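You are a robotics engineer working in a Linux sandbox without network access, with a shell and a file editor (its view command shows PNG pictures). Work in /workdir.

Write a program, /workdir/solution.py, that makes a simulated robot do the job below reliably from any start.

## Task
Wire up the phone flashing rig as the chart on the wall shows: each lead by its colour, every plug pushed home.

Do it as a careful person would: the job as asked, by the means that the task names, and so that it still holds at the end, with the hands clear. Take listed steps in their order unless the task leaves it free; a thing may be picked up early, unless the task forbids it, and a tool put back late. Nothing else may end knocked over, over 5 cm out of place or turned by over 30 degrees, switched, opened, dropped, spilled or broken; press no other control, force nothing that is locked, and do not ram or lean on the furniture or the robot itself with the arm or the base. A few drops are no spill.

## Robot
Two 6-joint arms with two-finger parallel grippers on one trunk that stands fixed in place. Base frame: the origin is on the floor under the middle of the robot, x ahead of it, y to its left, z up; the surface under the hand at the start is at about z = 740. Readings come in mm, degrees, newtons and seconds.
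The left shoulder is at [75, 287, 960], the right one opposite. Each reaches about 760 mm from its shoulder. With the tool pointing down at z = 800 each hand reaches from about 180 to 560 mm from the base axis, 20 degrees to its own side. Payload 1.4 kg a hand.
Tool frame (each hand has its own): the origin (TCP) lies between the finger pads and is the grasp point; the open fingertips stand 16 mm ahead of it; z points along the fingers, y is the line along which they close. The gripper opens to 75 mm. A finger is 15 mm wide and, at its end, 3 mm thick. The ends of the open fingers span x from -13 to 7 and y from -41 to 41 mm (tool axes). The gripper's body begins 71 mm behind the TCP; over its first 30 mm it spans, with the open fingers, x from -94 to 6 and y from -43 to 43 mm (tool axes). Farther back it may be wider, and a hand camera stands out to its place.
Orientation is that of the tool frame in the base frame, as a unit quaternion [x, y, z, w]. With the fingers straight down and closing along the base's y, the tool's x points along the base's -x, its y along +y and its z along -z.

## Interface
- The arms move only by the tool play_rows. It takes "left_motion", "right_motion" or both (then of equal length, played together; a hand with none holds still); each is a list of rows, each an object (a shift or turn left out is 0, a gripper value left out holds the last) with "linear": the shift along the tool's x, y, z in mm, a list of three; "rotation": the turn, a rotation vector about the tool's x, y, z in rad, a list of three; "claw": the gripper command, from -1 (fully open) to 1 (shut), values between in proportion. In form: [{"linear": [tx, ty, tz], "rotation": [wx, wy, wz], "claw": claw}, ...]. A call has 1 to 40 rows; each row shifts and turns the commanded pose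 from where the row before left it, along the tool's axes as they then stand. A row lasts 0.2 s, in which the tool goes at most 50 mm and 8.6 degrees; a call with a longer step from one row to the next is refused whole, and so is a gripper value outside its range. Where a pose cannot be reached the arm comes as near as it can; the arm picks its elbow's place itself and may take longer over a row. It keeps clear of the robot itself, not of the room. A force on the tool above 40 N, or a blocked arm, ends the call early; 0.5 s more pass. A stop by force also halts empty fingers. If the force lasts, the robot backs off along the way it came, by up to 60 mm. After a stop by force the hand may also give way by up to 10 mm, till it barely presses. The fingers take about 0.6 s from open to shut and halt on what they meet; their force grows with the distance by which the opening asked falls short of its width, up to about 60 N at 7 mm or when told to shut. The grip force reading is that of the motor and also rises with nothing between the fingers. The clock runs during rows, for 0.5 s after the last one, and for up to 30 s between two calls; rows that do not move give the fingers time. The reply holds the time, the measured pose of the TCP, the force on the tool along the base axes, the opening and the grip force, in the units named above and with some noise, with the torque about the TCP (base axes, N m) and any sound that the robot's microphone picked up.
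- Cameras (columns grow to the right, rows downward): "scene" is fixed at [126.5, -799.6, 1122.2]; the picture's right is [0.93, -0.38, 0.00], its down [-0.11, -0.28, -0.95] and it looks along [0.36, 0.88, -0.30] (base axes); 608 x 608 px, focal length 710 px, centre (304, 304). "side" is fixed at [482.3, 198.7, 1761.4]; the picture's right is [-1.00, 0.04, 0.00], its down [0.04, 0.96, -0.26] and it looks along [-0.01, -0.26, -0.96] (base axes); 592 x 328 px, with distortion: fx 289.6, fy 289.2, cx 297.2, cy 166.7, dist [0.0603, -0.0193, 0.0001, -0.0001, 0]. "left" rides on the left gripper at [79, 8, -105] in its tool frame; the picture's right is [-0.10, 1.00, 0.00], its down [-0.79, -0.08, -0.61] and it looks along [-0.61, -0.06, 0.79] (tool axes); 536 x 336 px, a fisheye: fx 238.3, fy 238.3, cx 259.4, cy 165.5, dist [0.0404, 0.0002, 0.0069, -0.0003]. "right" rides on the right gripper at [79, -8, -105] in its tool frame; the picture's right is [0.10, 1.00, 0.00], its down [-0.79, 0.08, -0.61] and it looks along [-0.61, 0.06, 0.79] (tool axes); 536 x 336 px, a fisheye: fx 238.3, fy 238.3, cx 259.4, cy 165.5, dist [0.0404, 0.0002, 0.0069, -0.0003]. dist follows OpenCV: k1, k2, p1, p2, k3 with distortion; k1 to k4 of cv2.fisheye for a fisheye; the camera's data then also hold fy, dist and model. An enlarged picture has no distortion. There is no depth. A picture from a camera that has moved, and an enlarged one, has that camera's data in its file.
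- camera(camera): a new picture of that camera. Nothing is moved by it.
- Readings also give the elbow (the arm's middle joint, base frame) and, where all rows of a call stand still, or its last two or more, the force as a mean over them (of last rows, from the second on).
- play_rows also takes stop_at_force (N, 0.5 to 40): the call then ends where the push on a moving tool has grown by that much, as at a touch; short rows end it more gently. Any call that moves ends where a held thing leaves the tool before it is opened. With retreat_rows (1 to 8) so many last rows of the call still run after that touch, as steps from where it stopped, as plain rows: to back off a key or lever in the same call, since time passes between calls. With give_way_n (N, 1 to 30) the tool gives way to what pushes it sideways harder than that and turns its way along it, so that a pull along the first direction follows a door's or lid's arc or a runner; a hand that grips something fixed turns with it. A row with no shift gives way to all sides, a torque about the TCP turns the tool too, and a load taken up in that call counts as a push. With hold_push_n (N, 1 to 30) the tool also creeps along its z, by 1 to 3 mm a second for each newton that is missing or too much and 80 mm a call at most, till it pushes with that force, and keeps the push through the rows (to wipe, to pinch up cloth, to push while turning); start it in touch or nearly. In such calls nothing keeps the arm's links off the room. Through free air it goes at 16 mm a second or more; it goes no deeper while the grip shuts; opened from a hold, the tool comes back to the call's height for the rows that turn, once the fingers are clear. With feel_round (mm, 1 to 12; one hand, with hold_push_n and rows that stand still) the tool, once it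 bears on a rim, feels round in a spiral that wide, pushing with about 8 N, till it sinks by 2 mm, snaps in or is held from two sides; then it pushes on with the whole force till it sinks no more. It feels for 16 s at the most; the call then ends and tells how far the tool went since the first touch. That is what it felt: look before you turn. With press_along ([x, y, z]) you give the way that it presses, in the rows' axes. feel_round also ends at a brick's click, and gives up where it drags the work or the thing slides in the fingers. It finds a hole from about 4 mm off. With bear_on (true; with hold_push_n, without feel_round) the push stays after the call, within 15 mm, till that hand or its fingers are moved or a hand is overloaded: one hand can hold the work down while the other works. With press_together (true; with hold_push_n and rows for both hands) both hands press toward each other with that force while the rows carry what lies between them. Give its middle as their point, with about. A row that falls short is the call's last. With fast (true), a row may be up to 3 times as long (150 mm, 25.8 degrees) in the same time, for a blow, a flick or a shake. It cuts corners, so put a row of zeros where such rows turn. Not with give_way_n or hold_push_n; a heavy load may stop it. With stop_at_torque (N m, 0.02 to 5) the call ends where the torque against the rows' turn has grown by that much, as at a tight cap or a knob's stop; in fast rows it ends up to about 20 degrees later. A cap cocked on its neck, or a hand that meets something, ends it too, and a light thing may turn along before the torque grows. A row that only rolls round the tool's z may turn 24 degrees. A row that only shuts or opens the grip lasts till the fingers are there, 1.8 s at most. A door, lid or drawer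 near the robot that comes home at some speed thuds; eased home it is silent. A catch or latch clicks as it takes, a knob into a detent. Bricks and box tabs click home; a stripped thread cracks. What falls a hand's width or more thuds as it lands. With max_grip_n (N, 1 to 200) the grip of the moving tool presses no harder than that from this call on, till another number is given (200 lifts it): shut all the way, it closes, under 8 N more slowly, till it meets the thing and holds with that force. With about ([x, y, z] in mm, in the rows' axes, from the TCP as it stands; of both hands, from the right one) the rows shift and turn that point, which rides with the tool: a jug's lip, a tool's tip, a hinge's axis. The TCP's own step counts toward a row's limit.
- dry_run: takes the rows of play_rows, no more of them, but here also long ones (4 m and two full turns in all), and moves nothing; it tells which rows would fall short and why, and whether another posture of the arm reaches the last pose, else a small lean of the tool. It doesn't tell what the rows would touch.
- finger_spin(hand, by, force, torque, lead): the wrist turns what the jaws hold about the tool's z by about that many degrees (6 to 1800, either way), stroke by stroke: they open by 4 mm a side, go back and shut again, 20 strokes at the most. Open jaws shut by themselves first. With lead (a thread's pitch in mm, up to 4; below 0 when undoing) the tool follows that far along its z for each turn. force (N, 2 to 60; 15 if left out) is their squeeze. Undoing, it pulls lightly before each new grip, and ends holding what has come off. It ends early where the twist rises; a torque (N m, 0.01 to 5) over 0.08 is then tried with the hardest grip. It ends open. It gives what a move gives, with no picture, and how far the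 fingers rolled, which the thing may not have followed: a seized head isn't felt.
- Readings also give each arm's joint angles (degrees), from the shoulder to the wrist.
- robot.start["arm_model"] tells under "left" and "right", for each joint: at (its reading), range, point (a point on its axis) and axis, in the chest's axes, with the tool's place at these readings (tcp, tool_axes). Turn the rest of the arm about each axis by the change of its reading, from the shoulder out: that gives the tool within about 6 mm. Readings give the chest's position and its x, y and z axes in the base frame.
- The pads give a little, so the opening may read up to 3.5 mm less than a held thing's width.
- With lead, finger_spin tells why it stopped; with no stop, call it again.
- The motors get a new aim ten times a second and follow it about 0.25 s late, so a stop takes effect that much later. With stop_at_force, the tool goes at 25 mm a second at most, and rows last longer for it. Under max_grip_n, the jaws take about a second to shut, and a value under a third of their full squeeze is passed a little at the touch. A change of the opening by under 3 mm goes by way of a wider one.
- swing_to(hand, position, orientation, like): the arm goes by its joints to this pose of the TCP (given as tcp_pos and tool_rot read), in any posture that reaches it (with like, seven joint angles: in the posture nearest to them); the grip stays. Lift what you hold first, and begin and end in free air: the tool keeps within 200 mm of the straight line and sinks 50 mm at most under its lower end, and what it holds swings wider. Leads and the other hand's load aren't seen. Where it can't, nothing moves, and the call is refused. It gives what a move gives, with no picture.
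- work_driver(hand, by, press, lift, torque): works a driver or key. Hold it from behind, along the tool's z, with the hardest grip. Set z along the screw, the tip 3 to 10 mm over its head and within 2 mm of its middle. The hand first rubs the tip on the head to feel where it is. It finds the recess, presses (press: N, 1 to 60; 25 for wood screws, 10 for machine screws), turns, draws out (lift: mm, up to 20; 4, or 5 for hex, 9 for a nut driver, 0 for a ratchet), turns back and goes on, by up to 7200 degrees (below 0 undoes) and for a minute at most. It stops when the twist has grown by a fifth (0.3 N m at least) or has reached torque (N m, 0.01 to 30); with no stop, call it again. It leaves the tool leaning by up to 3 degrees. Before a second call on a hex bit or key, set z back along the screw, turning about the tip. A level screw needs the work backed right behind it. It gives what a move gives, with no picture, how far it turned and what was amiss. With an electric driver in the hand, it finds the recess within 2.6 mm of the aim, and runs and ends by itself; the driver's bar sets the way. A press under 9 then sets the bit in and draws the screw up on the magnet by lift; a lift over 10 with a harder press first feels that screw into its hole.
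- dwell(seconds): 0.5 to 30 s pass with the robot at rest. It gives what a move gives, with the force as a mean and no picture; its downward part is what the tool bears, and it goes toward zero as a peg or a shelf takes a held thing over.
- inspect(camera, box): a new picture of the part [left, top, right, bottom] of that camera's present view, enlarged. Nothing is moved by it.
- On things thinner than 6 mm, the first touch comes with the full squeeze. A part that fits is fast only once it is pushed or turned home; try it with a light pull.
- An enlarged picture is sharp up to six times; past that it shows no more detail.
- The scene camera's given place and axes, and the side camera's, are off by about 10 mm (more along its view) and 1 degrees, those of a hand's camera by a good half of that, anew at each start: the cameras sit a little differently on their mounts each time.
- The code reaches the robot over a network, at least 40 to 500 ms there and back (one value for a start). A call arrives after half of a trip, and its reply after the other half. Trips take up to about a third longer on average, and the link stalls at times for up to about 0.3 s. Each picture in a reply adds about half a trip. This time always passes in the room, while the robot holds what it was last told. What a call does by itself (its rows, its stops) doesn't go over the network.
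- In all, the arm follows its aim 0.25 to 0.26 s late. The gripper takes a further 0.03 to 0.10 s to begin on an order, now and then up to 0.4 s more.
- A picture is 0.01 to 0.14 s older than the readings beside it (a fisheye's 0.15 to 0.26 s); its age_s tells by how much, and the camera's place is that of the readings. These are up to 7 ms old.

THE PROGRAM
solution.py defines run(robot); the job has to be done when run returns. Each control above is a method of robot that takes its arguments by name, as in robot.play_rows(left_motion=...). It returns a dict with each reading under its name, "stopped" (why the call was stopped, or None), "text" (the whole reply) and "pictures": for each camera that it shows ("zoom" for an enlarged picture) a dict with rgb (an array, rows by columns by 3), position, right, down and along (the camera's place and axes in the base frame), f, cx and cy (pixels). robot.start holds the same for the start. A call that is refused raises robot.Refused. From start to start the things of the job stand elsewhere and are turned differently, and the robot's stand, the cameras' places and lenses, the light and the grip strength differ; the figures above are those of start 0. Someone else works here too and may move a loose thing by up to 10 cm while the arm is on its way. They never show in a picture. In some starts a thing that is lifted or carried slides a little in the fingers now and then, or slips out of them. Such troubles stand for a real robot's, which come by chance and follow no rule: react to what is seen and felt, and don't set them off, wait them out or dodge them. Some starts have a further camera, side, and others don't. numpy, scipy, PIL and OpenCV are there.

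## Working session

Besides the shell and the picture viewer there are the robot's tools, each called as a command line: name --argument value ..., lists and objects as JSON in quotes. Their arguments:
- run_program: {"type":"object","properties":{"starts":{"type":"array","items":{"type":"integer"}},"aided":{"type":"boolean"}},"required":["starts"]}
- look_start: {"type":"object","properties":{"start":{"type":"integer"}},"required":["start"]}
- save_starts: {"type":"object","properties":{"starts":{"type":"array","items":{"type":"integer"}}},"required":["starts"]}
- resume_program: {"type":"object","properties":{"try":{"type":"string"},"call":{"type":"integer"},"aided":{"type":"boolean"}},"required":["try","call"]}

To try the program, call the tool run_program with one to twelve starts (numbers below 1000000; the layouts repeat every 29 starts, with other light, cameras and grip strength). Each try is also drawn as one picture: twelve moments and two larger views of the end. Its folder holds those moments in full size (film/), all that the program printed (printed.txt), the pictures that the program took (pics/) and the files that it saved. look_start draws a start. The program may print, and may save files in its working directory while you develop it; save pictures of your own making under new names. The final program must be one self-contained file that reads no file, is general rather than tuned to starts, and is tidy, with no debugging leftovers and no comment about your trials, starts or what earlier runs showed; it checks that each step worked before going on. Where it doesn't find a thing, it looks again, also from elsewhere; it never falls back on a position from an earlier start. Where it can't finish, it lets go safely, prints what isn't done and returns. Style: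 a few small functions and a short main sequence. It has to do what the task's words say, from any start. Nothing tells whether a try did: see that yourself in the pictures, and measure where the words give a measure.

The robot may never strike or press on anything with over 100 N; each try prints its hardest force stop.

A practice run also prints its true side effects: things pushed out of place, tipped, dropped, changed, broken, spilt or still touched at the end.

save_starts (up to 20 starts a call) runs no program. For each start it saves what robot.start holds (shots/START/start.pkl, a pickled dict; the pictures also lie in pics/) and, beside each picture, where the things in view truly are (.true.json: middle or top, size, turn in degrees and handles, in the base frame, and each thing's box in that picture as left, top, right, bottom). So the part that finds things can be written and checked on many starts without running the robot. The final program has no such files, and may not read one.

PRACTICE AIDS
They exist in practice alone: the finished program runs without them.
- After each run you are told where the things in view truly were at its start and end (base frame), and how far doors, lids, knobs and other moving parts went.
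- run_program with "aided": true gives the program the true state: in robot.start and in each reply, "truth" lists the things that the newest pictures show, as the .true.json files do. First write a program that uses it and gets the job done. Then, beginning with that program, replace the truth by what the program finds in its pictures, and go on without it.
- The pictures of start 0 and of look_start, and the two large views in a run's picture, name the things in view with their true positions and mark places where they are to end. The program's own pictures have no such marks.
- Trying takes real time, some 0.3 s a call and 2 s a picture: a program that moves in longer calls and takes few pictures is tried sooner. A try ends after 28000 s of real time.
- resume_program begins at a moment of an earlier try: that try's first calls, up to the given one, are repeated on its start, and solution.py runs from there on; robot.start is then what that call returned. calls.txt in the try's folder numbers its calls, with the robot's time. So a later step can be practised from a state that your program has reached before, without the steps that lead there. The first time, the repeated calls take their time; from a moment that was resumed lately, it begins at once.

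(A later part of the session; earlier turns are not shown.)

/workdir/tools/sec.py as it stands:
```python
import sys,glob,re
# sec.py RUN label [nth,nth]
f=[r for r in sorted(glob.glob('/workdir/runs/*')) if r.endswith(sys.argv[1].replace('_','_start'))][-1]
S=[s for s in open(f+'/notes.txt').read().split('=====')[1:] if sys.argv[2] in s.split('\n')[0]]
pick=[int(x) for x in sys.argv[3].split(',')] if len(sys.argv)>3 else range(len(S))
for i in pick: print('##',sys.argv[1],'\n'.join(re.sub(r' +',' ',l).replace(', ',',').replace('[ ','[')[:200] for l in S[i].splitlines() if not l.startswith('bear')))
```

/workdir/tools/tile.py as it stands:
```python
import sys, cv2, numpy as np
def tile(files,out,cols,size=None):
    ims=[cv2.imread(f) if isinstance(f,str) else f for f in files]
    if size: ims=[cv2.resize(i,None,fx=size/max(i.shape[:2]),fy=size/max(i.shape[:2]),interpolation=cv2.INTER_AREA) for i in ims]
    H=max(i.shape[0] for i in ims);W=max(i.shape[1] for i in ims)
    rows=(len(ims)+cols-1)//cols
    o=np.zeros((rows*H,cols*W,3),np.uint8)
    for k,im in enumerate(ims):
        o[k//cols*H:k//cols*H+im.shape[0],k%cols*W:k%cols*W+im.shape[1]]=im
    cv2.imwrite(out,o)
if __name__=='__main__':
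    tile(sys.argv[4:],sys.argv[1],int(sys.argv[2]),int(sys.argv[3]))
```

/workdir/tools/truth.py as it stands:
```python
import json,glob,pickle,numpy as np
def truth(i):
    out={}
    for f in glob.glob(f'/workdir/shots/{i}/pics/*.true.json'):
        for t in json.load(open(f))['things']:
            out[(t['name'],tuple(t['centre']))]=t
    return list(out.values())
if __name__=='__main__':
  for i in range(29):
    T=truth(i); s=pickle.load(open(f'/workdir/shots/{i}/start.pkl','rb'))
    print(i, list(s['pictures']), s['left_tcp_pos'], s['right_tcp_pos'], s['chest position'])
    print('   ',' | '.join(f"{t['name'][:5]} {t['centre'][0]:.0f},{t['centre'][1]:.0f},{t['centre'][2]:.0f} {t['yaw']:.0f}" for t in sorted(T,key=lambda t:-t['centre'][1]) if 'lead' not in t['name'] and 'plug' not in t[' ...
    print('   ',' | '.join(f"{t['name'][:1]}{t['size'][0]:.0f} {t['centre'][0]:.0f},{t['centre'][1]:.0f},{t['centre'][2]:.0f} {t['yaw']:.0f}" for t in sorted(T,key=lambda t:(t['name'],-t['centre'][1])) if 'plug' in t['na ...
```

run_program --starts '[100,101,102,103,104,105,106,107,108,109,110,111]'

```text
start 100: the program ran to its end; ended at 1109 s after 753 calls; force stops 0; side effects: none; picture: runs/030_start100/film.png
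truly, at the start (base frame, mm): red lead middle [437.0, 159.0, 742.0]; red plug middle [428.0, 405.0, 745.0], turned 2.0 degrees; red plug middle [443.0, -88.0, 745.0], turned -178.0 degrees; orange lead middle [335.0, 177.0, 743.0]; orange plug middle [389.0, 418.0, 745.0], turned -12.0 degrees; orange plug middle [286.0, -64.0, 745.0], turned 168.0 degrees; white lead middle [422.0, 88.0, 742.0]; white plug middle [419.0, 335.0, 745.0], turned -1.0 degrees; white plug middle [426.0, -157.0, 744.0], turned -179.0 degrees; green lead middle [310.0, 106.0, 742.0]; green plug middle [323.0, 351.0, 744.0], turned -3.0 degrees; green plug middle [297.0, -140.0, 745.0], turned 177.0 degrees; bench supply middle [536.0, 183.0, 795.0], turned -93.0 degrees; current meter middle [569.0, 355.0, 788.0], turned -90.0 degrees; phone cradle middle [550.0, 19.0, 776.0], turned -82.0 degrees; flashing unit middle [554.0, -148.0, 783.0], turned -84.0 degrees
truly, at the end (base frame, mm): red lead middle [366.0, 275.0, 756.0]; red plug middle [495.0, 386.0, 776.0], turned -89.0 degrees; red plug middle [454.0, 223.0, 776.0], turned -92.0 degrees; orange lead middle [369.0, 184.0, 755.0]; orange plug middle [495.0, 322.0, 776.0], turned -89.0 degrees; orange plug middle [461.0, 44.0, 766.0], turned -84.0 degrees; white lead middle [396.0, 1.0, 779.0]; white plug middle [450.0, 151.0, 776.0], turned 88.0 degrees; white plug middle [487.0, -113.0, 775.0], turned -85.0 degrees; green lead middle [367.0, -88.0, 779.0]; green plug middle [468.0, -15.0, 803.0], turned 99.0 degrees; green plug middle [492.0, -180.0, 776.0], turned -89.0 degrees; current meter middle [569.0, 355.0, 788.0], turned -90.0 degrees; bench supply middle [536.0, 183.0, 795.0], turned -93.0 degrees; flashing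 unit middle [565.0, -144.0, 783.0], turned -88.0 degrees
All four leads are plugged in as the chart shows.

start 101: the program ran to its end; ended at 1121 s after 777 calls; force stops 0; side effects: none; picture: runs/030_start101/film.png
truly, at the start (base frame, mm): red lead middle [430.0, 216.0, 742.0]; red plug middle [426.0, 462.0, 745.0], turned 1.0 degrees; red plug middle [434.0, -31.0, 745.0], turned -179.0 degrees; orange lead middle [332.0, 129.0, 743.0]; orange plug middle [365.0, 373.0, 745.0], turned 0.0 degrees; orange plug middle [297.0, -114.0, 745.0], turned 175.0 degrees; white lead middle [370.0, 125.0, 742.0]; white plug middle [307.0, 363.0, 745.0], turned 13.0 degrees; white plug middle [431.0, -112.0, 744.0], turned -165.0 degrees; green lead middle [360.0, -42.0, 743.0]; green plug middle [304.0, 197.0, 744.0], turned 7.0 degrees; green plug middle [417.0, -281.0, 745.0], turned -169.0 degrees; flashing unit middle [563.0, -152.0, 783.0], turned -92.0 degrees; bench supply middle [547.0, 191.0, 795.0], turned -92.0 degrees; current meter middle [544.0, 347.0, 788.0], turned -83.0 degrees; phone cradle middle [559.0, 8.0, 776.0], turned -91.0 degrees
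truly, at the end (base frame, mm): red lead middle [368.0, 245.0, 759.0]; red plug middle [467.0, 369.0, 776.0], turned -82.0 degrees; red plug middle [464.0, 229.0, 776.0], turned -91.0 degrees; orange lead middle [370.0, 146.0, 754.0]; orange plug middle [474.0, 305.0, 776.0], turned -81.0 degrees; orange plug middle [475.0, 46.0, 766.0], turned -91.0 degrees; white lead middle [362.0, 12.0, 756.0]; white plug middle [461.0, 155.0, 777.0], turned -86.0 degrees; white plug middle [488.0, -115.0, 775.0], turned -92.0 degrees; green lead middle [375.0, -58.0, 759.0]; green plug middle [472.0, -13.0, 804.0], turned -89.0 degrees; green plug middle [488.0, -183.0, 776.0], turned -92.0 degrees; current meter middle [544.0, 346.0, 788.0], turned -83.0 degrees; bench supply middle [547.0, 191.0, 795.0], turned -92.0 degrees; flashing unit middle [563.0, -152.0, 782.0], turned -92.0 degrees
All four leads are plugged in as the chart shows.

start 102: the program ran to its end; ended at 905 s after 667 calls; force stops 0; side effects: none; picture: runs/030_start102/film.png
truly, at the start (base frame, mm): red lead middle [452.0, 119.0, 742.0]; red plug middle [465.0, 366.0, 745.0], turned -4.0 degrees; red plug middle [462.0, -126.0, 745.0], turned -169.0 degrees; orange lead middle [370.0, 51.0, 742.0]; orange plug middle [381.0, 297.0, 745.0], turned -2.0 degrees; orange plug middle [363.0, -196.0, 745.0], turned 178.0 degrees; white lead middle [427.0, -33.0, 742.0]; white plug middle [423.0, 214.0, 745.0], turned 1.0 degrees; white plug middle [430.0, -278.0, 744.0], turned -179.0 degrees; green lead middle [298.0, -1.0, 742.0]; green plug middle [315.0, 244.0, 744.0], turned -4.0 degrees; green plug middle [282.0, -247.0, 745.0], turned 176.0 degrees; bench supply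 middle [550.0, 86.0, 795.0], turned -87.0 degrees; phone cradle middle [549.0, -95.0, 776.0], turned -97.0 degrees; flashing unit middle [539.0, -256.0, 783.0], turned -91.0 degrees; current meter middle [568.0, 245.0, 788.0], turned -88.0 degrees
truly, at the end (base frame, mm): red lead middle [366.0, 170.0, 756.0]; red plug middle [492.0, 274.0, 776.0], turned -88.0 degrees; red plug middle [464.0, 118.0, 776.0], turned -88.0 degrees; orange lead middle [367.0, 74.0, 759.0]; orange plug middle [495.0, 210.0, 776.0], turned -86.0 degrees; orange plug middle [469.0, -48.0, 767.0], turned -98.0 degrees; white lead middle [352.0, -90.0, 758.0]; white plug middle [467.0, 47.0, 776.0], turned -90.0 degrees; white plug middle [464.0, -220.0, 776.0], turned -91.0 degrees; green lead middle [342.0, -188.0, 762.0]; green plug middle [461.0, -106.0, 803.0], turned -95.0 degrees; green plug middle [463.0, -289.0, 776.0], turned -90.0 degrees; flashing unit middle [539.0, -256.0, 783.0], turned -91.0 degrees; current meter middle [568.0, 245.0, 787.0], turned -88.0 degrees; phone cradle middle [549.0, -94.0, 776.0], turned -97.0 degrees; bench supply middle [551.0, 86.0, 795.0], turned -87.0 degrees
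All four leads are plugged in as the chart shows.

start 103: the program ran to its end; ended at 932 s after 726 calls; force stops 0; side effects: none; picture: runs/030_start103/film.png
truly, at the start (base frame, mm): red lead middle [428.0, 158.0, 742.0]; red plug middle [387.0, 401.0, 745.0], turned 9.0 degrees; red plug middle [463.0, -86.0, 745.0], turned -171.0 degrees; orange lead middle [363.0, 33.0, 746.0]; orange plug middle [424.0, 271.0, 745.0], turned 161.0 degrees; orange plug middle [295.0, -204.0, 745.0], turned -21.0 degrees; white lead middle [414.0, -68.0, 742.0]; white plug middle [406.0, 178.0, 745.0], turned 2.0 degrees; white plug middle [417.0, -312.0, 744.0], turned -180.0 degrees; green lead middle [327.0, 51.0, 742.0]; green plug middle [316.0, 295.0, 744.0], turned 3.0 degrees; green plug middle [340.0, -196.0, 745.0], turned -178.0 degrees; bench supply middle [559.0, 85.0, 795.0], turned -90.0 degrees; current meter middle [563.0, 241.0, 788.0], turned -90.0 degrees; phone cradle middle [559.0, -90.0, 776.0], turned -90.0 degrees; flashing unit middle [546.0, -257.0, 783.0], turned -87.0 degrees
truly, at the end (base frame, mm): red lead middle [364.0, 180.0, 756.0]; red plug middle [489.0, 273.0, 776.0], turned -90.0 degrees; red plug middle [475.0, 121.0, 776.0], turned -90.0 degrees; orange lead middle [367.0, 74.0, 760.0]; orange plug middle [489.0, 208.0, 776.0], turned 90.0 degrees; orange plug middle [474.0, -54.0, 767.0], turned 88.0 degrees; white lead middle [373.0, -116.0, 757.0]; white plug middle [475.0, 49.0, 776.0], turned -89.0 degrees; white plug middle [476.0, -248.0, 776.0], turned -77.0 degrees; green lead middle [372.0, -187.0, 765.0]; green plug middle [473.0, -112.0, 803.0], turned -91.0 degrees; green plug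 middle [491.0, -313.0, 776.0], turned -81.0 degrees; flashing unit middle [557.0, -265.0, 783.0], turned -77.0 degrees; current meter middle [564.0, 240.0, 787.0], turned -90.0 degrees; phone cradle middle [559.0, -90.0, 776.0], turned -90.0 degrees; bench supply middle [559.0, 85.0, 795.0], turned -90.0 degrees
All four leads are plugged in as the chart shows.

start 104: the program ran to its end; ended at 986 s after 633 calls; force stops 1, the hardest at 40 N; side effects: none; picture: runs/030_start104/film.png
truly, at the start (base frame, mm): red lead middle [446.0, 13.0, 742.0]; red plug middle [444.0, 260.0, 745.0], turned 1.0 degrees; red plug middle [449.0, -234.0, 745.0], turned -179.0 degrees; orange lead middle [351.0, 159.0, 743.0]; orange plug middle [385.0, 402.0, 745.0], turned -9.0 degrees; orange plug middle [261.0, -61.0, 746.0], turned 131.0 degrees; white lead middle [418.0, -77.0, 742.0]; white plug middle [412.0, 170.0, 745.0], turned 1.0 degrees; white plug middle [424.0, -322.0, 744.0], turned -179.0 degrees; green lead middle [306.0, -25.0, 742.0]; green plug middle [322.0, 210.0, 744.0], turned -21.0 degrees; green plug middle [289.0, -262.0, 745.0], turned 163.0 degrees; bench supply middle [559.0, 85.0, 795.0], turned -90.0 degrees; current meter middle [556.0, 261.0, 788.0], turned -79.0 degrees; phone cradle middle [536.0, -88.0, 776.0], turned -86.0 degrees; flashing unit middle [559.0, -253.0, 783.0], turned -93.0 degrees
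truly, at the end (base frame, mm): red lead middle [355.0, 178.0, 756.0]; red plug middle [478.0, 279.0, 776.0], turned -80.0 degrees; red plug middle [475.0, 121.0, 776.0], turned -90.0 degrees; orange lead middle [358.0, 82.0, 758.0]; orange plug middle [489.0, 217.0, 776.0], turned -80.0 degrees; orange plug middle [450.0, -58.0, 767.0], turned -89.0 degrees; white lead middle [366.0, -87.0, 760.0]; white plug middle [474.0, 49.0, 776.0], turned -92.0 degrees; white plug middle [485.0, -214.0, 776.0], turned -93.0 degrees; green lead middle [345.0, -201.0, 761.0]; green plug middle [452.0, -116.0, 803.0], turned -85.0 degrees; green plug middle [483.0, -282.0, 776.0], turned -93.0 degrees; current meter middle [557.0, 261.0, 788.0], turned -80.0 degrees; flashing unit middle [559.0, -253.0, 782.0], turned -93.0 degrees; phone cradle middle [537.0, -88.0, 776.0], turned -86.0 degrees; bench supply middle [559.0, 85.0, 795.0], turned -90.0 degrees
All four leads are plugged in as the chart shows.

start 105: the program ran to its end; ended at 1006 s after 736 calls; force stops 0; side effects: none; picture: runs/030_start105/film.png
truly, at the start (base frame, mm): red lead middle [453.0, 118.0, 742.0]; red plug middle [452.0, 363.0, 745.0], turned 0.0 degrees; red plug middle [457.0, -129.0, 745.0], turned -180.0 degrees; orange lead middle [354.0, 61.0, 742.0]; orange plug middle [322.0, 306.0, 745.0], turned 8.0 degrees; orange plug middle [390.0, -183.0, 745.0], turned -172.0 degrees; white lead middle [438.0, -95.0, 743.0]; white plug middle [476.0, 149.0, 746.0], turned -17.0 degrees; white plug middle [418.0, -339.0, 744.0], turned 175.0 degrees; green lead middle [306.0, -96.0, 742.0]; green plug middle [305.0, 148.0, 744.0], turned 7.0 degrees; green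 plug middle [282.0, -342.0, 745.0], turned 173.0 degrees; bench supply middle [558.0, 85.0, 795.0], turned -90.0 degrees; current meter middle [548.0, 271.0, 788.0], turned -76.0 degrees; phone cradle middle [559.0, -90.0, 776.0], turned -90.0 degrees; flashing unit middle [550.0, -277.0, 783.0], turned -99.0 degrees
truly, at the end (base frame, mm): red lead middle [391.0, 133.0, 758.0]; red plug middle [468.0, 283.0, 776.0], turned -75.0 degrees; red plug middle [474.0, 121.0, 776.0], turned -90.0 degrees; orange lead middle [374.0, 59.0, 753.0]; orange plug middle [484.0, 221.0, 776.0], turned -74.0 degrees; orange plug middle [475.0, -54.0, 766.0], turned -89.0 degrees; white lead middle [411.0, -72.0, 768.0]; white plug middle [473.0, 49.0, 777.0], turned 89.0 degrees; white plug middle [481.0, -231.0, 776.0], turned -99.0 degrees; green lead middle [351.0, -193.0, 761.0]; green plug middle [473.0, -112.0, 802.0], turned -91.0 degrees; green plug middle [471.0, -299.0, 776.0], turned -98.0 degrees; flashing unit middle [550.0, -277.0, 782.0], turned -99.0 degrees; current meter middle [548.0, 271.0, 788.0], turned -76.0 degrees; phone cradle middle [559.0, -90.0, 776.0], turned -90.0 degrees; bench supply middle [558.0, 85.0, 795.0], turned -90.0 degrees
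All four leads are plugged in as the chart shows.

start 106: the program ran to its end; ended at 1065 s after 674 calls; force stops 0; side effects: none; picture: runs/030_start106/film.png
truly, at the start (base frame, mm): red lead middle [429.0, 150.0, 743.0]; red plug middle [428.0, 394.0, 745.0], turned -7.0 degrees; red plug middle [438.0, -95.0, 745.0], turned 177.0 degrees; orange lead middle [380.0, 123.0, 742.0]; orange plug middle [397.0, 369.0, 745.0], turned -4.0 degrees; orange plug middle [365.0, -124.0, 745.0], turned 176.0 degrees; white lead middle [434.0, 70.0, 742.0]; white plug middle [477.0, 312.0, 745.0], turned -17.0 degrees; white plug middle [420.0, -173.0, 744.0], turned 177.0 degrees; green lead middle [346.0, 52.0, 742.0]; green plug middle [362.0, 297.0, 744.0], turned -4.0 degrees; green plug middle [329.0, -194.0, 745.0], turned 176.0 degrees; bench supply middle [539.0, 83.0, 795.0], turned -88.0 degrees; phone cradle middle [554.0, -96.0, 776.0], turned -87.0 degrees; flashing unit middle [547.0, -260.0, 783.0], turned -85.0 degrees; current meter middle [569.0, 255.0, 788.0], turned -90.0 degrees
truly, at the end (base frame, mm): red lead middle [356.0, 193.0, 755.0]; red plug middle [495.0, 287.0, 776.0], turned -90.0 degrees; red plug middle [454.0, 116.0, 776.0], turned -88.0 degrees; orange lead middle [373.0, 72.0, 766.0]; orange plug middle [495.0, 223.0, 776.0], turned -89.0 degrees; orange plug middle [468.0, -63.0, 767.0], turned -88.0 degrees; white lead middle [354.0, -110.0, 757.0]; white plug middle [455.0, 45.0, 776.0], turned -91.0 degrees; white plug middle [468.0, -232.0, 775.0], turned -85.0 degrees; green lead middle [359.0, -180.0, 765.0]; green plug middle [469.0, -120.0, 803.0], turned -93.0 degrees; green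 plug middle [476.0, -300.0, 776.0], turned -85.0 degrees; flashing unit middle [547.0, -260.0, 782.0], turned -85.0 degrees; current meter middle [569.0, 255.0, 788.0], turned -90.0 degrees; bench supply middle [539.0, 83.0, 795.0], turned -88.0 degrees; phone cradle middle [554.0, -96.0, 776.0], turned -87.0 degrees
All four leads are plugged in as the chart shows.

start 107: the program ran to its end; ended at 872 s after 653 calls; force stops 0; side effects: none; picture: runs/030_start107/film.png
truly, at the start (base frame, mm): red lead middle [431.0, 80.0, 742.0]; red plug middle [436.0, 326.0, 745.0], turned -1.0 degrees; red plug middle [435.0, -167.0, 745.0], turned -175.0 degrees; orange lead middle [352.0, -12.0, 742.0]; orange plug middle [405.0, 228.0, 745.0], turned -13.0 degrees; orange plug middle [304.0, -255.0, 745.0], turned 168.0 degrees; white lead middle [422.0, -105.0, 743.0]; white plug middle [414.0, 141.0, 747.0], turned -3.0 degrees; white plug middle [448.0, -348.0, 744.0], turned -173.0 degrees; green lead middle [258.0, -25.0, 742.0]; green plug middle [276.0, 219.0, 744.0], turned -4.0 degrees; green plug middle [239.0, -271.0, 745.0], turned 176.0 degrees; phone cradle middle [559.0, -140.0, 776.0], turned -90.0 degrees; bench supply middle [545.0, 48.0, 795.0], turned -84.0 degrees; flashing unit middle [541.0, -310.0, 783.0], turned -88.0 degrees; current meter middle [555.0, 208.0, 788.0], turned -83.0 degrees
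truly, at the end (base frame, mm): red lead middle [357.0, 123.0, 756.0]; red plug middle [478.0, 230.0, 776.0], turned -83.0 degrees; red plug middle [457.0, 75.0, 776.0], turned -85.0 degrees; orange lead middle [368.0, 16.0, 759.0]; orange plug middle [486.0, 165.0, 776.0], turned -80.0 degrees; orange plug middle [475.0, -104.0, 767.0], turned -92.0 degrees; white lead middle [353.0, -147.0, 755.0]; white plug middle [464.0, 3.0, 776.0], turned -82.0 degrees; white plug middle [464.0, -278.0, 776.0], turned -88.0 degrees; green lead middle [350.0, -243.0, 764.0]; green plug middle [473.0, -162.0, 802.0], turned -91.0 degrees; green plug middle [467.0, -347.0, 776.0], turned -88.0 degrees; flashing unit middle [541.0, -310.0, 782.0], turned -88.0 degrees; current meter middle [556.0, 208.0, 788.0], turned -83.0 degrees; phone cradle middle [559.0, -140.0, 776.0], turned -90.0 degrees; bench supply middle [545.0, 48.0, 795.0], turned -84.0 degrees
All four leads are plugged in as the chart shows.

start 108: the program ran to its end; ended at 940 s after 609 calls; force stops 0; side effects: none; picture: runs/030_start108/film.png
truly, at the start (base frame, mm): red lead middle [485.0, 54.0, 742.0]; red plug middle [487.0, 301.0, 745.0], turned -1.0 degrees; red plug middle [483.0, -193.0, 745.0], turned 179.0 degrees; orange lead middle [417.0, -3.0, 744.0]; orange plug middle [433.0, 243.0, 745.0], turned -1.0 degrees; orange plug middle [380.0, -248.0, 745.0], turned 165.0 degrees; white lead middle [427.0, -81.0, 742.0]; white plug middle [390.0, 163.0, 745.0], turned 6.0 degrees; white plug middle [477.0, -320.0, 744.0], turned -170.0 degrees; green lead middle [426.0, -241.0, 742.0]; green plug middle [362.0, -4.0, 744.0], turned 15.0 degrees; green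 plug middle [489.0, -479.0, 745.0], turned -165.0 degrees; phone cradle middle [602.0, -196.0, 776.0], turned -93.0 degrees; flashing unit middle [601.0, -368.0, 783.0], turned -94.0 degrees; bench supply middle [593.0, -11.0, 795.0], turned -91.0 degrees; current meter middle [595.0, 165.0, 788.0], turned -85.0 degrees
truly, at the end (base frame, mm): red lead middle [398.0, 90.0, 756.0]; red plug middle [519.0, 192.0, 776.0], turned -87.0 degrees; red plug middle [509.0, 26.0, 776.0], turned -91.0 degrees; orange lead middle [412.0, -17.0, 755.0]; orange plug middle [523.0, 128.0, 776.0], turned -87.0 degrees; orange plug middle [520.0, -156.0, 766.0], turned -93.0 degrees; white lead middle [406.0, -191.0, 758.0]; white plug middle [507.0, -47.0, 776.0], turned -88.0 degrees; white plug middle [528.0, -328.0, 776.0], turned -94.0 degrees; green lead middle [401.0, -292.0, 761.0]; green plug middle [516.0, -214.0, 803.0], turned -93.0 degrees; green plug middle [524.0, -397.0, 776.0], turned -94.0 degrees; flashing unit middle [601.0, -368.0, 782.0], turned -94.0 degrees; current meter middle [595.0, 165.0, 787.0], turned -85.0 degrees; phone cradle middle [603.0, -196.0, 776.0], turned -93.0 degrees
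All four leads are plugged in as the chart shows.

start 109: the program ran to its end; ended at 1064 s after 697 calls; force stops 0; side effects: none; picture: runs/030_start109/film.png
truly, at the start (base frame, mm): red lead middle [427.0, 32.0, 743.0]; red plug middle [429.0, 279.0, 745.0], turned 0.0 degrees; red plug middle [426.0, -215.0, 746.0], turned -179.0 degrees; orange lead middle [329.0, 55.0, 743.0]; orange plug middle [353.0, 300.0, 745.0], turned -5.0 degrees; orange plug middle [309.0, -190.0, 745.0], turned 179.0 degrees; white lead middle [440.0, -108.0, 742.0]; white plug middle [454.0, 139.0, 745.0], turned -3.0 degrees; white plug middle [424.0, -352.0, 744.0], turned 177.0 degrees; green lead middle [308.0, -70.0, 742.0]; green plug middle [270.0, 171.0, 744.0], turned 10.0 degrees; green plug middle [351.0, -313.0, 745.0], turned -170.0 degrees; bench supply middle [559.0, 85.0, 795.0], turned -90.0 degrees; phone cradle middle [552.0, -87.0, 776.0], turned -89.0 degrees; current meter middle [554.0, 254.0, 788.0], turned -88.0 degrees; flashing unit middle [541.0, -284.0, 783.0], turned -105.0 degrees
truly, at the end (base frame, mm): red lead middle [354.0, 191.0, 756.0]; red plug middle [478.0, 282.0, 776.0], turned -88.0 degrees; red plug middle [475.0, 121.0, 776.0], turned -91.0 degrees; orange lead middle [362.0, 81.0, 756.0]; orange plug middle [481.0, 218.0, 776.0], turned -88.0 degrees; orange plug middle [467.0, -52.0, 766.0], turned -91.0 degrees; white lead middle [364.0, -85.0, 753.0]; white plug middle [474.0, 50.0, 776.0], turned -92.0 degrees; white plug middle [476.0, -232.0, 776.0], turned -105.0 degrees; green lead middle [343.0, -185.0, 764.0]; green plug middle [467.0, -110.0, 803.0], turned -89.0 degrees; green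 plug middle [460.0, -299.0, 776.0], turned -104.0 degrees; flashing unit middle [541.0, -284.0, 782.0], turned -105.0 degrees; current meter middle [554.0, 253.0, 787.0], turned -88.0 degrees; phone cradle middle [553.0, -87.0, 776.0], turned -89.0 degrees; bench supply middle [559.0, 85.0, 795.0], turned -90.0 degrees
All four leads are plugged in as the chart shows.

start 110: the program ran to its end; ended at 972 s after 723 calls; force stops 0; side effects: none; picture: runs/030_start110/film.png
truly, at the start (base frame, mm): red lead middle [417.0, 14.0, 742.0]; red plug middle [395.0, 259.0, 745.0], turned 6.0 degrees; red plug middle [438.0, -232.0, 745.0], turned -175.0 degrees; orange lead middle [327.0, -18.0, 743.0]; orange plug middle [342.0, 228.0, 745.0], turned -3.0 degrees; orange plug middle [303.0, -264.0, 746.0], turned 170.0 degrees; white lead middle [402.0, -95.0, 742.0]; white plug middle [392.0, 152.0, 745.0], turned 2.0 degrees; white plug middle [410.0, -340.0, 744.0], turned -178.0 degrees; green lead middle [313.0, -195.0, 742.0]; green plug middle [293.0, 49.0, 744.0], turned 5.0 degrees; green plug middle [332.0, -441.0, 745.0], turned -175.0 degrees; phone cradle middle [555.0, -186.0, 776.0], turned -92.0 degrees; flashing unit middle [551.0, -360.0, 783.0], turned -90.0 degrees; bench supply middle [559.0, -15.0, 795.0], turned -90.0 degrees; current meter middle [561.0, 148.0, 788.0], turned -92.0 degrees
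truly, at the end (base frame, mm): red lead middle [364.0, 84.0, 755.0]; red plug middle [491.0, 171.0, 775.0], turned -87.0 degrees; red plug middle [474.0, 21.0, 776.0], turned -91.0 degrees; orange lead middle [367.0, -21.0, 757.0]; orange plug middle [493.0, 108.0, 775.0], turned -90.0 degrees; orange plug middle [474.0, -143.0, 767.0], turned -96.0 degrees; white lead middle [362.0, -191.0, 755.0]; white plug middle [474.0, -52.0, 777.0], turned -87.0 degrees; white plug middle [475.0, -326.0, 776.0], turned -90.0 degrees; green lead middle [352.0, -299.0, 768.0]; green plug middle [469.0, -202.0, 803.0], turned 88.0 degrees; green plug middle [476.0, -394.0, 776.0], turned -90.0 degrees; flashing unit middle [550.0, -360.0, 782.0], turned -90.0 degrees; phone cradle middle [556.0, -184.0, 776.0], turned -93.0 degrees; current meter middle [567.0, 143.0, 788.0], turned -87.0 degrees; bench supply middle [559.0, -15.0, 795.0], turned -90.0 degrees
All four leads are plugged in as the chart shows.

start 111: the program ran to its end; ended at 938 s after 644 calls; force stops 0; side effects: none; picture: runs/030_start111/film.png
truly, at the start (base frame, mm): red lead middle [432.0, 166.0, 743.0]; red plug middle [443.0, 412.0, 745.0], turned -4.0 degrees; red plug middle [446.0, -77.0, 746.0], turned -159.0 degrees; orange lead middle [417.0, 42.0, 743.0]; orange plug middle [416.0, 287.0, 745.0], turned -2.0 degrees; orange plug middle [428.0, -204.0, 745.0], turned -176.0 degrees; white lead middle [338.0, 44.0, 742.0]; white plug middle [358.0, 290.0, 745.0], turned -5.0 degrees; white plug middle [316.0, -200.0, 744.0], turned 175.0 degrees; green lead middle [370.0, -121.0, 743.0]; green plug middle [335.0, 122.0, 745.0], turned 11.0 degrees; green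 plug middle [403.0, -365.0, 745.0], turned -172.0 degrees; bench supply middle [559.0, 80.0, 795.0], turned -90.0 degrees; current meter middle [545.0, 240.0, 788.0], turned -95.0 degrees; phone cradle middle [559.0, -90.0, 776.0], turned -90.0 degrees; flashing unit middle [548.0, -259.0, 783.0], turned -100.0 degrees
truly, at the end (base frame, mm): red lead middle [351.0, 212.0, 757.0]; red plug middle [474.0, 279.0, 776.0], turned -95.0 degrees; red plug middle [474.0, 117.0, 776.0], turned -91.0 degrees; orange lead middle [360.0, 72.0, 754.0]; orange plug middle [468.0, 214.0, 776.0], turned -93.0 degrees; orange plug middle [475.0, -53.0, 767.0], turned -92.0 degrees; white lead middle [360.0, -85.0, 758.0]; white plug middle [474.0, 43.0, 777.0], turned -87.0 degrees; white plug middle [479.0, -212.0, 776.0], turned -100.0 degrees; green lead middle [349.0, -183.0, 762.0]; green plug middle [473.0, -112.0, 803.0], turned -90.0 degrees; green plug middle [468.0, -279.0, 776.0], turned -99.0 degrees; current meter middle [545.0, 240.0, 788.0], turned -95.0 degrees; flashing unit middle [548.0, -259.0, 782.0], turned -100.0 degrees; bench supply middle [559.0, 81.0, 795.0], turned -90.0 degrees; phone cradle middle [559.0, -90.0, 776.0], turned -90.0 degrees
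All four leads are plugged in as the chart shows.
```

```bash
cd /workdir && python3 tools/story.py 030; cat tools/lib.py; ls tools
```

```text
## 100 | OUT@131 s | IN@203 s | DC@269 s | BATTERY@349 p s | POWER@453 s | DATA@532 relayB p THUD SANK ent(True,-7.39,-1.18,-7.21) s | PHONE@701 s | USB@783 s | check@872 POWER:1.65/0.89 reseat POWER:1.9/0.9 reseat POWER:1.53/0.9 USB:1.06/0.9 reseat => OK
## 101 | OUT@129 s | IN@186 s | DC@244 s | BATTERY@309 s | POWER@388 s | DATA@471 p s | PHONE@551 p s | USB@635 F ent(True,-4.48,-2.91,-4.04) F ent(True,0.25,-9.66,-7.41) F F ent(True,1.37,0.16,1.36) !plug would not go in | USB@901 s | check@971 PHONE:1.12/0.89 reseat USB:0.81/0.82 => OK
## 102 | OUT@124 SANK ent(True,5.41,0.76,7.01) s | IN@214 p s | DC@281 s | BATTERY@362 s | POWER@429 s | DATA@499 p s | PHONE@575 p F ent(True,-0.44,-2.56,-11.75) s | USB@700 p s | check@790 BATTERY:0.97/0.88 => OK
## 103 | OUT@120 s | IN@171 s | DC@231 s | BATTERY@296 s | POWER@366 s | DATA@433 SANK ent(True,8.37,0.15,3.32) refound None:2.92/0.87 reseat s16 | PHONE@564 p s | USB@639 p F ent(True,0.18,-0.86,-4.14) s | check@763 PHONE:1.04/0.89 reseat USB:1.2/0.89 reseat => OK
## 104 | OUT@137 s | IN@204 relayB p s | DC@319 s | BATTERY@412 s | POWER@490 s | DATA@571 relayB s | PHONE@681 p 40N s | USB@771 s | check@846 => OK
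## 105 | OUT@126 s | IN@185 p s | DC@255 p s | BATTERY@343 p F ent(True,-3.59,5.92,-6.71) s | POWER@476 s | DATA@544 s | PHONE@621 p s | USB@700 relayB p p s | check@858 USB:1.26/0.88 reseat => OK
## 106 | OUT@135 s | IN@201 s | DC@276 p s | BATTERY@372 s | POWER@453 relayB s | DATA@571 relayB s | PHONE@700 p s | USB@792 p s | check@887 PHONE:0.68/0.88 USB:1.29/0.89 reseat => OK
## 107 | OUT@123 p s | IN@205 p s | DC@267 s | BATTERY@346 s | POWER@413 s | DATA@487 p s | PHONE@563 p s | USB@628 p SANK ent(True,7.52,-0.51,1.76) s16 | check@732 BATTERY:1.19/0.89 reseat => OK
## 108 | OUT@138 s | IN@205 p s | DC@284 p s | BATTERY@385 s | POWER@459 s | DATA@535 s | PHONE@620 p s | USB@725 p s | check@805 => OK
## 109 | OUT@136 s | IN@207 s | DC@275 p s | BATTERY@360 p s | POWER@464 s | DATA@555 s | PHONE@633 relayB p relayB p s | USB@849 SANK ent(True,6.39,0.42,0.58) s16 | check@927 USB:0.87/0.9 => OK
## 110 | OUT@119 s | IN@185 s | DC@249 s | BATTERY@324 p F ent(True,15.63,1.57,-2.83) None:1.75/0.88 reseat s12 | POWER@513 s | DATA@575 s | PHONE@639 p s | USB@721 s | check@777 USB:1.4/0.9 reseat OUT:1.55/0.86 reseat OUT:1.59/0.91 reseat OUT:1.43/0.91 => OK
## 111 | OUT@131 p s | IN@210 s | DC@274 p s | BATTERY@367 s | POWER@445 relayB s | DATA@563 s | PHONE@635 s | USB@734 s | check@812 => OK
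import glob,pickle,sys,json
sys.path.insert(0,'/workdir/tools')
exec(''.join(open(p).read() for p in sorted(glob.glob('/workdir/src/[a-y]_*.py'))).replace('@ATLAS@',open('/workdir/src/atlas.txt').read()))
from tile import tile
from truth import truth
np.set_printoptions(precision=1,suppress=True,linewidth=200)
NAMES={'current meter':'meter','bench supply':'supply','phone cradle':'cradle','flashing unit':'flasher'}
def true_box(start,name):
    t=[t for t in truth(start%29) if NAMES.get(t['name'])==name]
    return upright(*t[0]['centre'][:2],t[0]['yaw']+90)@pose((-BOXES[name].depth/2,0,0)) if t else None

def load(run):
    run=[r for r in sorted(glob.glob('/workdir/runs/*')) if r.endswith(run) or r.endswith(run.replace('_','_start'))][-1]
    L=pickle.load(open(f'{run}/log.pkl','rb'))
    for e in L['log']:
        if e['data']['rgb'].ndim<3: e['data']['rgb']=cv2.imdecode(e['data']['rgb'],1)[...,::-1].copy()
    return L
aim.py
build.py
dev.py
ed.py
faces0.pkl
faces1.pkl
feel.py
feeltime.py
held.py
kin.py
lastpic.py
lib.py
mkatlas.py
mktemp.py
mktemp2.py
montage.py
names.py
orange.py
pick.py
plans.py
probe.py
pushes.py
relays.py
replan.py
sec.py
show.py
story.py
tags.py
tile.py
truth.py
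where.py
```

View /workdir/runs/030_start103/film.png

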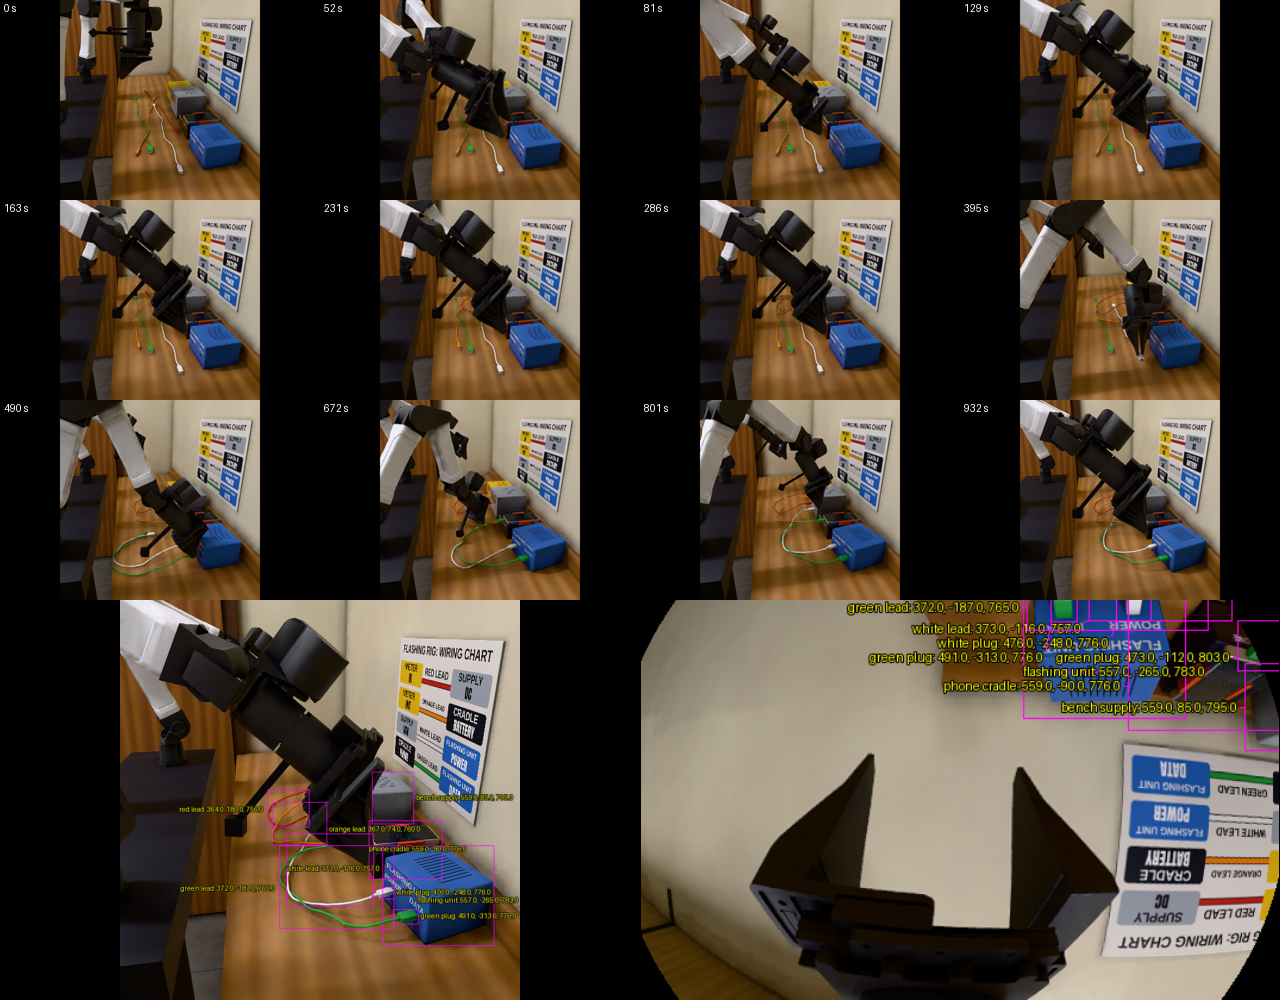

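```bash
cd /workdir && ls runs/030_start110; python3 tools/sec.py 030_110 BATTERY 0 | cut -c1-200; grep -A30 "check meter OUT" runs/030_start110/notes.txt | grep -v "panel \[" | cut -c1-200 | head -30; grep -c . runs/030_start110/notes.txt; grep -E "HEARD|STOP" runs/030_start110/notes.txt | cut -c1-120
```

```text
calls.txt
film
film.png
log.pkl
notes.txt
pics
printed.txt
solution.py
## 030_110  cradle BATTERY t=324.4 real=801 cpu=73
[70 examine] examine right [(0.76,11)] [286.3 -292.5 745. -0.1 0.4 -102.7]
way ('left',(45,0,0,0)) clutter 0 over True
[71 high] [72 low] found [21.6 2.9 0.5] guess [285.8 -308.4 748.7] fit [286.3 -307. 748.3 -0.2 0.2 -103.1] 0.62
part [-10.8 1.1 -9.7 -0.1 -0.4 0.2] [0.1,-0.6,0.7]
[73 part] down [-3.4 1.5 -1.3 -0.1 -0.6 0.3] [-1.7,2.1,2.5]
[74 down] gap 9.6 [-2.2,3.3,2.9]
lifted [-183.6 -156.4 21.5 0.1 1.7 -97.7] [-0.7,0.6,0.0] [-0.04,0.01,-0.02] 9.6
[75 lifted] way [-173.3 -100.6 117.2 0.3 0.9 -97.6] [4.4,-6.5,-0.2] [-0.03,-0.01,0.03] 9.6
way [-54.3 2.1 119.9 -0.2 -2.5 -0.4] [-1.6,3.2,-1.0] [-0.02,-0.03,-0.03] 9.6
[76 above] panel [1.9 -2.1 2.5 -0.5 0.6 0.4] (55,58,74)
[78 held] [79 held] held [-0.2 -0.5 -3.9 0. 6. 0. ] 0.66
panel [1.9 -0.8 5.3 -0.1 -2.1 -0.2] (41,41,74)
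aim 0 1.17 -17.71
panel [-0.6 1.4 -1.6 0.2 0.4 0.3] (45,46,74)
aim 1 -3.91 10.64
panel [-0.3 -0.2 0.3 0.1 0.1 -0. ] (47,48,74)
aim 2 -0.01 2.26
panel [-0.1 -0. -0.3 -0. -0.2 -0. ] (46,48,74)
aim 3 -0.08 3.22
[cp280] near [-12.3 -0.1 2.8 -0.1 -2.4 0. ] [-1.6,1.3,-0.5] [-0.01,-0.01,0.03] 9.6
felt [-8.9,1.5,-3.9] None ['ch: [7.9,5.1,-2.7]']
press 10 False [0.1 0.5 0.3 -0.1 0.6 -0.5] [-7.3,-5.8,-0.7] [0.03,0.13,-0.09]
let up [2.8 -4.8 -1.8 0.2 1.6 0.3] [-5.1,4.9,2.4] [0.02,-0.05,0.07]
let up [3.8 -3.7 -2.8 -0.1 1.5 0.7] [2.4,-2.7,0.6] [0.02,-0.02,0.03]
let up [2.7 -4.3 -2.5 -0.1 1.6 0.6] [-3.1,2.7,-0.5] [-0.01,-0.03,0.06]
let up [4.1 -4.6 -2.8 -0.3 1.8 0.7] [1.8,-1.8,1.4] [-0.05,0.04,-0.04]
after [4.8 0.2 -5.3 4.7 10.2 -7.5] [1.8,-1.8,1.4] [-0.05,0.04,-0.04] 9.6
panel [-1.7 0.4 0.7 -0.2 0.8 -1.4] (41,41,74)
entered True 15.63 1.57 -2.83
press 10 False [-5.1 3. 2.9 -0.4 -0.3 -1. ] [-8.9,1.2,-1.0] [0.05,0.13,0.02]
STOP 289 stopped in row 10 (left hand): the arm was blocked; the commanded pose is now the measured one
press 16 False [-2.4 2.9 2.9 0.1 -0.4 -0.9] [-4.2,5.7,0.0] [0.03,-0.08,0.03]
STOP 290 stopped in row 21 (left hand): the arm was blocked (hand on something outside); the commanded pose is now the 
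press 20 False [-3.9 3. 4.1 0.2 -0.8 -2. ] [-7.3,8.8,-0.4] [-0.1,-0.06,0.0]
STOP 291 stopped in row 23 (left hand): the arm was blocked (hand on something outside); the commanded pose is now the 
press 24 False [-4.2 3.5 4.2 0.9 -0.3 -3.3] [-7.2,8.5,0.1] [-0.07,-0.03,0.07]
let up [-1. 6. 4. 0. 0.1 -2.5] [3.2,-5.2,0.2] [-0.08,-0.06,-0.18]
let up [-2.8 1.9 3.3 0.2 -0.1 -2.4] [0.5,1.4,0.5] [-0.1,-0.02,0.02]
panel [-3.2 3.6 -7.4 0.8 1.3 0.1] (63,68,74)
panel [-0.1 0. 0. 0. 0.2 0. ] (64,69,74)
[87 seat] panel [1.4 -1.2 0. -0.5 -1.1 0. ] (65,69,74)
panel [0.1 -0. -0. -0. -0.1 -0. ] (65,69,74)
[90 seat] seat cradle BATTERY [-2.4 0.3 0.6 -9.3 -1.1 -3.3] 0.88 proud 1.75
reseat 1.75 9.8
press 7 False [-2.4 -2.5 0.8 0.6 -0.5 0.6] [-6.5,-0.3,0.6] [-0.01,0.06,0.04]
HEARD 316 snap
press 12 True [-5.6 -3.9 2.1 0.8 -1.4 0.9] [-8.7,2.5,-3.2] [0.02,0.17,0.01]
let up [-1.7 -1.5 1.8 0.7 -0.1 1.1] [-3.7,-1.7,2.2] [0.03,-0.04,0.0]
let up [-1.2 -1.6 1.8 1. 0.1 1.1] [-0.2,0.2,1.9] [-0.01,0.06,0.02]
panel [-1. -0.6 0.1 0.5 1.2 -0.2] (62,69,74)
panel [-0.1 -0. 0. 0. 0.2 0. ] (62,69,74)
[93 seat] panel [1. 0.7 -0.2 -0.5 -1.2 0.2] (65,69,74)
panel [0.1 0. 0. 0. -0.1 0. ] (65,69,74)
[96 seat] seat cradle BATTERY [-0.8 -0.2 0.7 -11.2 -0.4 3.2] 0.88 proud 0.12
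===== check meter OUT t=880.8 real=1990 cpu=115
[209 seat] seat meter OUT [-2.1 -0.2  0.7 -8.2 -0.5  2.9] 0.86 proud 1.55
reseat 1.55 9.7
press 7 False [-2.4  1.7  0.8 -0.3 -0.4 -0. ] [-4.9, 0.3, -0.2] [0.05, 0.19, -0.04]
STOP 667 stopped in row 11 (left hand): the arm was blocked; the commanded pose is now the measured one
press 12 False [-3.9 -4.3  5.3  1.1 -1.3 -0.2] [0.3, -0.9, -1.2] [0.1, 0.12, 0.02]
[215 seat] seat meter OUT [-2.2  0.5  0.5 -6.7 -2.2 -3.5] 0.91 proud 1.59
reseat 1.59 9.6
press 7 False [-1.9  1.4  1.1 -0.2 -0.6 -0.3] [-6.9, -0.3, -0.4] [0.04, 0.13, 0.03]
press 12 False [-4.6 -1.2  3.4  0.7 -1.5 -0.8] [-8.1, 0.9, -3.2] [-0.04, 0.16, 0.01]
let up [-2.4 -1.7  3.1  0.3 -0.2 -0.7] [-3.3, 0.5, 3.6] [-0.05, -0.06, -0.02]
let up [-2.3 -1.9  2.9  0.2 -0.2 -0.8] [-2.2, 0.5, 0.4] [-0.05, -0.02, -0.02]
[221 seat] seat meter OUT [-2.   0.4  0.5 -4.2 -2.3 -2.2] 0.91 proud 1.43
===== check meter IN t=952.1 real=2124 cpu=121
[227 seat] seat meter IN [-0.9 -0.   0.3 -1.7 -2.3 -0.8] 0.91 proud 0.53
304
STOP 289 stopped in row 10 (left hand): the arm was blocked; the commanded pose is now the measured one
STOP 290 stopped in row 21 (left hand): the arm was blocked (hand on something outside); the commanded pose is now the 
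STOP 291 stopped in row 23 (left hand): the arm was blocked (hand on something outside); the commanded pose is now the 
HEARD 316 snap
STOP 667 stopped in row 11 (left hand): the arm was blocked; the commanded pose is now the measured one
```

```bash
cd /workdir && python3 tools/sec.py 030_100 DATA 0 | cut -c1-180;  grep -A40 "check flasher POWER" runs/030_start100/notes.txt | grep -v "panel \[" | cut -c1-200 | head -24
```

```text
## 030_100  flasher DATA t=532.0 real=1229 cpu=88
[111 examine] examine right [(0.5,14),(0.81,17),(0.2,17)] [293.5 -153.3 744.9 0.3 -1.7 -93.6]
way None clutter 11 over False
relay left 17 [0. 0. 0. 0. 0. -0.] Grasp(tilt=25,skew=0,lean=0,flipped=0) to [333.5 -213.3 744.9 0. 0. -68.6] 0
down [-1.8 -0.5 -5. 0.4 0.5 -0.2] [-2.6,3.8,6.4]
[112 down] gap 15.8 [-0.3,-0.3,6.0]
[114 examine] examine right [(0.27,14),(0.67,17),(0.12,17)] [334. -213.2 744.1 0.9 -0.5 -73.6]
way ('right',(45,10,0,0)) clutter 108 over True
[115 high] [116 low] found [-3.8 -1.8 0.9] guess [333. -213.5 742.6] fit [330.9 -212. 743.1 1.8 5. -72.4] 0.64
part [-8.7 -0.7 -8.2 -0.1 -0.1 -0.1] [-0.1,0.3,0.0]
[117 part] down [-0.8 2.2 -0.1 -0.4 -0.7 0.1] [-0.7,0.4,6.3]
[118 down] gap 16.0 [-1.0,-1.7,5.7]
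lifted [-162.7 -5.2 15.7 -0.1 0.1 -68.3] [0.9,0.6,-1.4] [0.0,-0.06,0.03] 16.0
[119 lifted] way [-143.9 -21.8 100.1 1.1 0.4 -68.4] [0.0,0.2,-2.5] [0.07,-0.06,0.01] 16.0
way [-77.5 -80.5 331. -1. 1.5 -25.4] [-2.3,1.1,-4.2] [-0.01,-0.02,-0.04] 15.9
HEARD 409 thud
way [-50.7 -4.8 108.7 -0.3 -3.1 -1. ] [-0.2,-0.1,1.6] [-0.06,0.07,0.0] 15.9
[120 above] panel [2.1 4.4 -2.6 -0.2 0.2 0.4] (163,176,185)
[122 held] [123 held] held [-0. 0.1 2. 0. 0. 0. ] 0.79
panel [-1.7 -2.5 2.6 0.1 -0. 0.2] (76,85,185)
aim 0 3.31 -5.64
panel [-1. 1.1 -0.5 -0.1 -0.1 -0.1] (93,95,185)
aim 1 -1.05 3.38
panel [0. 1. 0.2 0.1 -0.2 0. ] (93,95,185)
aim 2 -0.49 2.97
panel [0.3 -1.6 -0.3 0. 0.1 -0.1] (91,92,185)
aim 3 2.2 3.28
panel [0.2 -0.8 0.1 -0.1 0. 0. ] (90,91,185)
aim 4 2.14 2.07
panel [-0.1 0. 0.1 0.1 -0.1 -0.3] (87,91,185)
aim 5 0.6 0.39
panel [0.1 -0.1 0.1 0. -0. -0. ] (90,93,185)
aim 6 0.39 0.87
panel [-0.1 0.4 0.2 -0. -0. 0.2] (90,92,185)
aim 7 -0.4 0.87
[cp439] near [-11.9 -2. 2. -0.2 -2.6 -0.5] [0.0,1.2,0.0] [-0.02,0.08,0.0] 15.9
felt [1.2,0.1,-0.8] None it sank and bears again,or is held fro ['h: [0.5,-3.3,-1.7]']
after [-14.8 -5.3 -11.4 -3.3 15.2 0.5] [1.2,0.1,-0.8] [0.0,0.02,0.01] 15.9
panel [2. -3.1 0.1 -0. 0.2 1.7] (79,91,185)
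entered True -7.39 -1.18 -7.21
[133 failed] [134 held] [135 held] held [-0. -0.1 -0. 0. 0. 0. ] 0.79
panel [-0.1 2.4 0.1 0.1 -0.1 0.6] (93,96,185)
aim 0 -2.53 -0.98
panel [-0.2 -2.6 -0.9 -0.1 0. -0.4] (84,88,185)
aim 1 2.75 4.64
panel [-0.4 2.1 0.3 -0.1 -0. 0.3] (94,98,185)
aim 2 -2.98 2.68
panel [0.3 0. 0.1 0. 0. -0.1] (90,93,185)
aim 3 0.29 3.81
[cp459] near [-11.8 0.3 3.4 -0.2 -2.5 -0. ] [-1.7,-1.3,-2.1] [0.02,-0.05,0.0] 15.9
felt [0.2,1.4,0.1] snap it sank and bears again,or is held fro ['uch: [7.1,0.9,2.0]']
after [-2.6 -1.2 1.1 -1.4 2.2 0.2] [0.2,1.4,0.1] [-0.04,0.02,0.0] 15.9
===== check flasher POWER t=887.3 real=2031 cpu=118
[187 seat] seat flasher POWER [-2.8 -0.3  0.5 -1.8 -5.   5.1] 0.89 proud 1.65
reseat 1.65 12.3
press 7 False [-2.6 -1.6  0.4  0.1 -0.6  0.4] [-7.5, -3.0, 0.6] [0.01, 0.07, 0.0]
STOP 612 stopped in row 9 (right hand): the arm was blocked; the commanded pose is now the measured one
press 12 False [-4.3  3.2  4.5 -1.2 -1.   1. ] [0.9, 0.7, -2.0] [-0.08, 0.09, 0.0]
[193 seat] seat flasher POWER [-3.1 -0.1  0.4 -0.3 -7.1  2.6] 0.9 proud 1.9
reseat 1.9 12.5
press 7 False [-2.8 -2.2  0.9  0.3 -0.8 -0. ] [-7.5, -1.9, -0.8] [0.05, 0.11, 0.04]
press 12 False [-14.    2.1   4.1  -0.7  -2.8   1. ] [-4.3, 2.1, -5.6] [-0.06, 0.3, 0.01]
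let up [-5.2  3.2  5.9 -0.9 -0.9  1.1] [-2.6, -1.6, 1.9] [0.02, 0.04, -0.03]
let up [-5.6  2.5  5.7 -0.7 -0.8  1.3] [-0.6, 0.5, -0.7] [-0.04, -0.03, 0.03]
[199 seat] seat flasher POWER [-2.7 -0.2  0.4  0.6 -6.   3.6] 0.9 proud 1.53
===== check cradle PHONE t=977.1 real=2175 cpu=125
[205 seat] seat cradle PHONE [-2.3  0.   0.5 -1.9 -3.   1.7] 0.89 proud 0.36
===== check cradle BATTERY t=987.4 real=2194 cpu=126
[211 seat] seat cradle BATTERY [-1.3  0.2  0.8  3.1 -3.3 -1.4] 0.9 proud 0.58
===== check supply USB t=1004.8 real=2219 cpu=128
```

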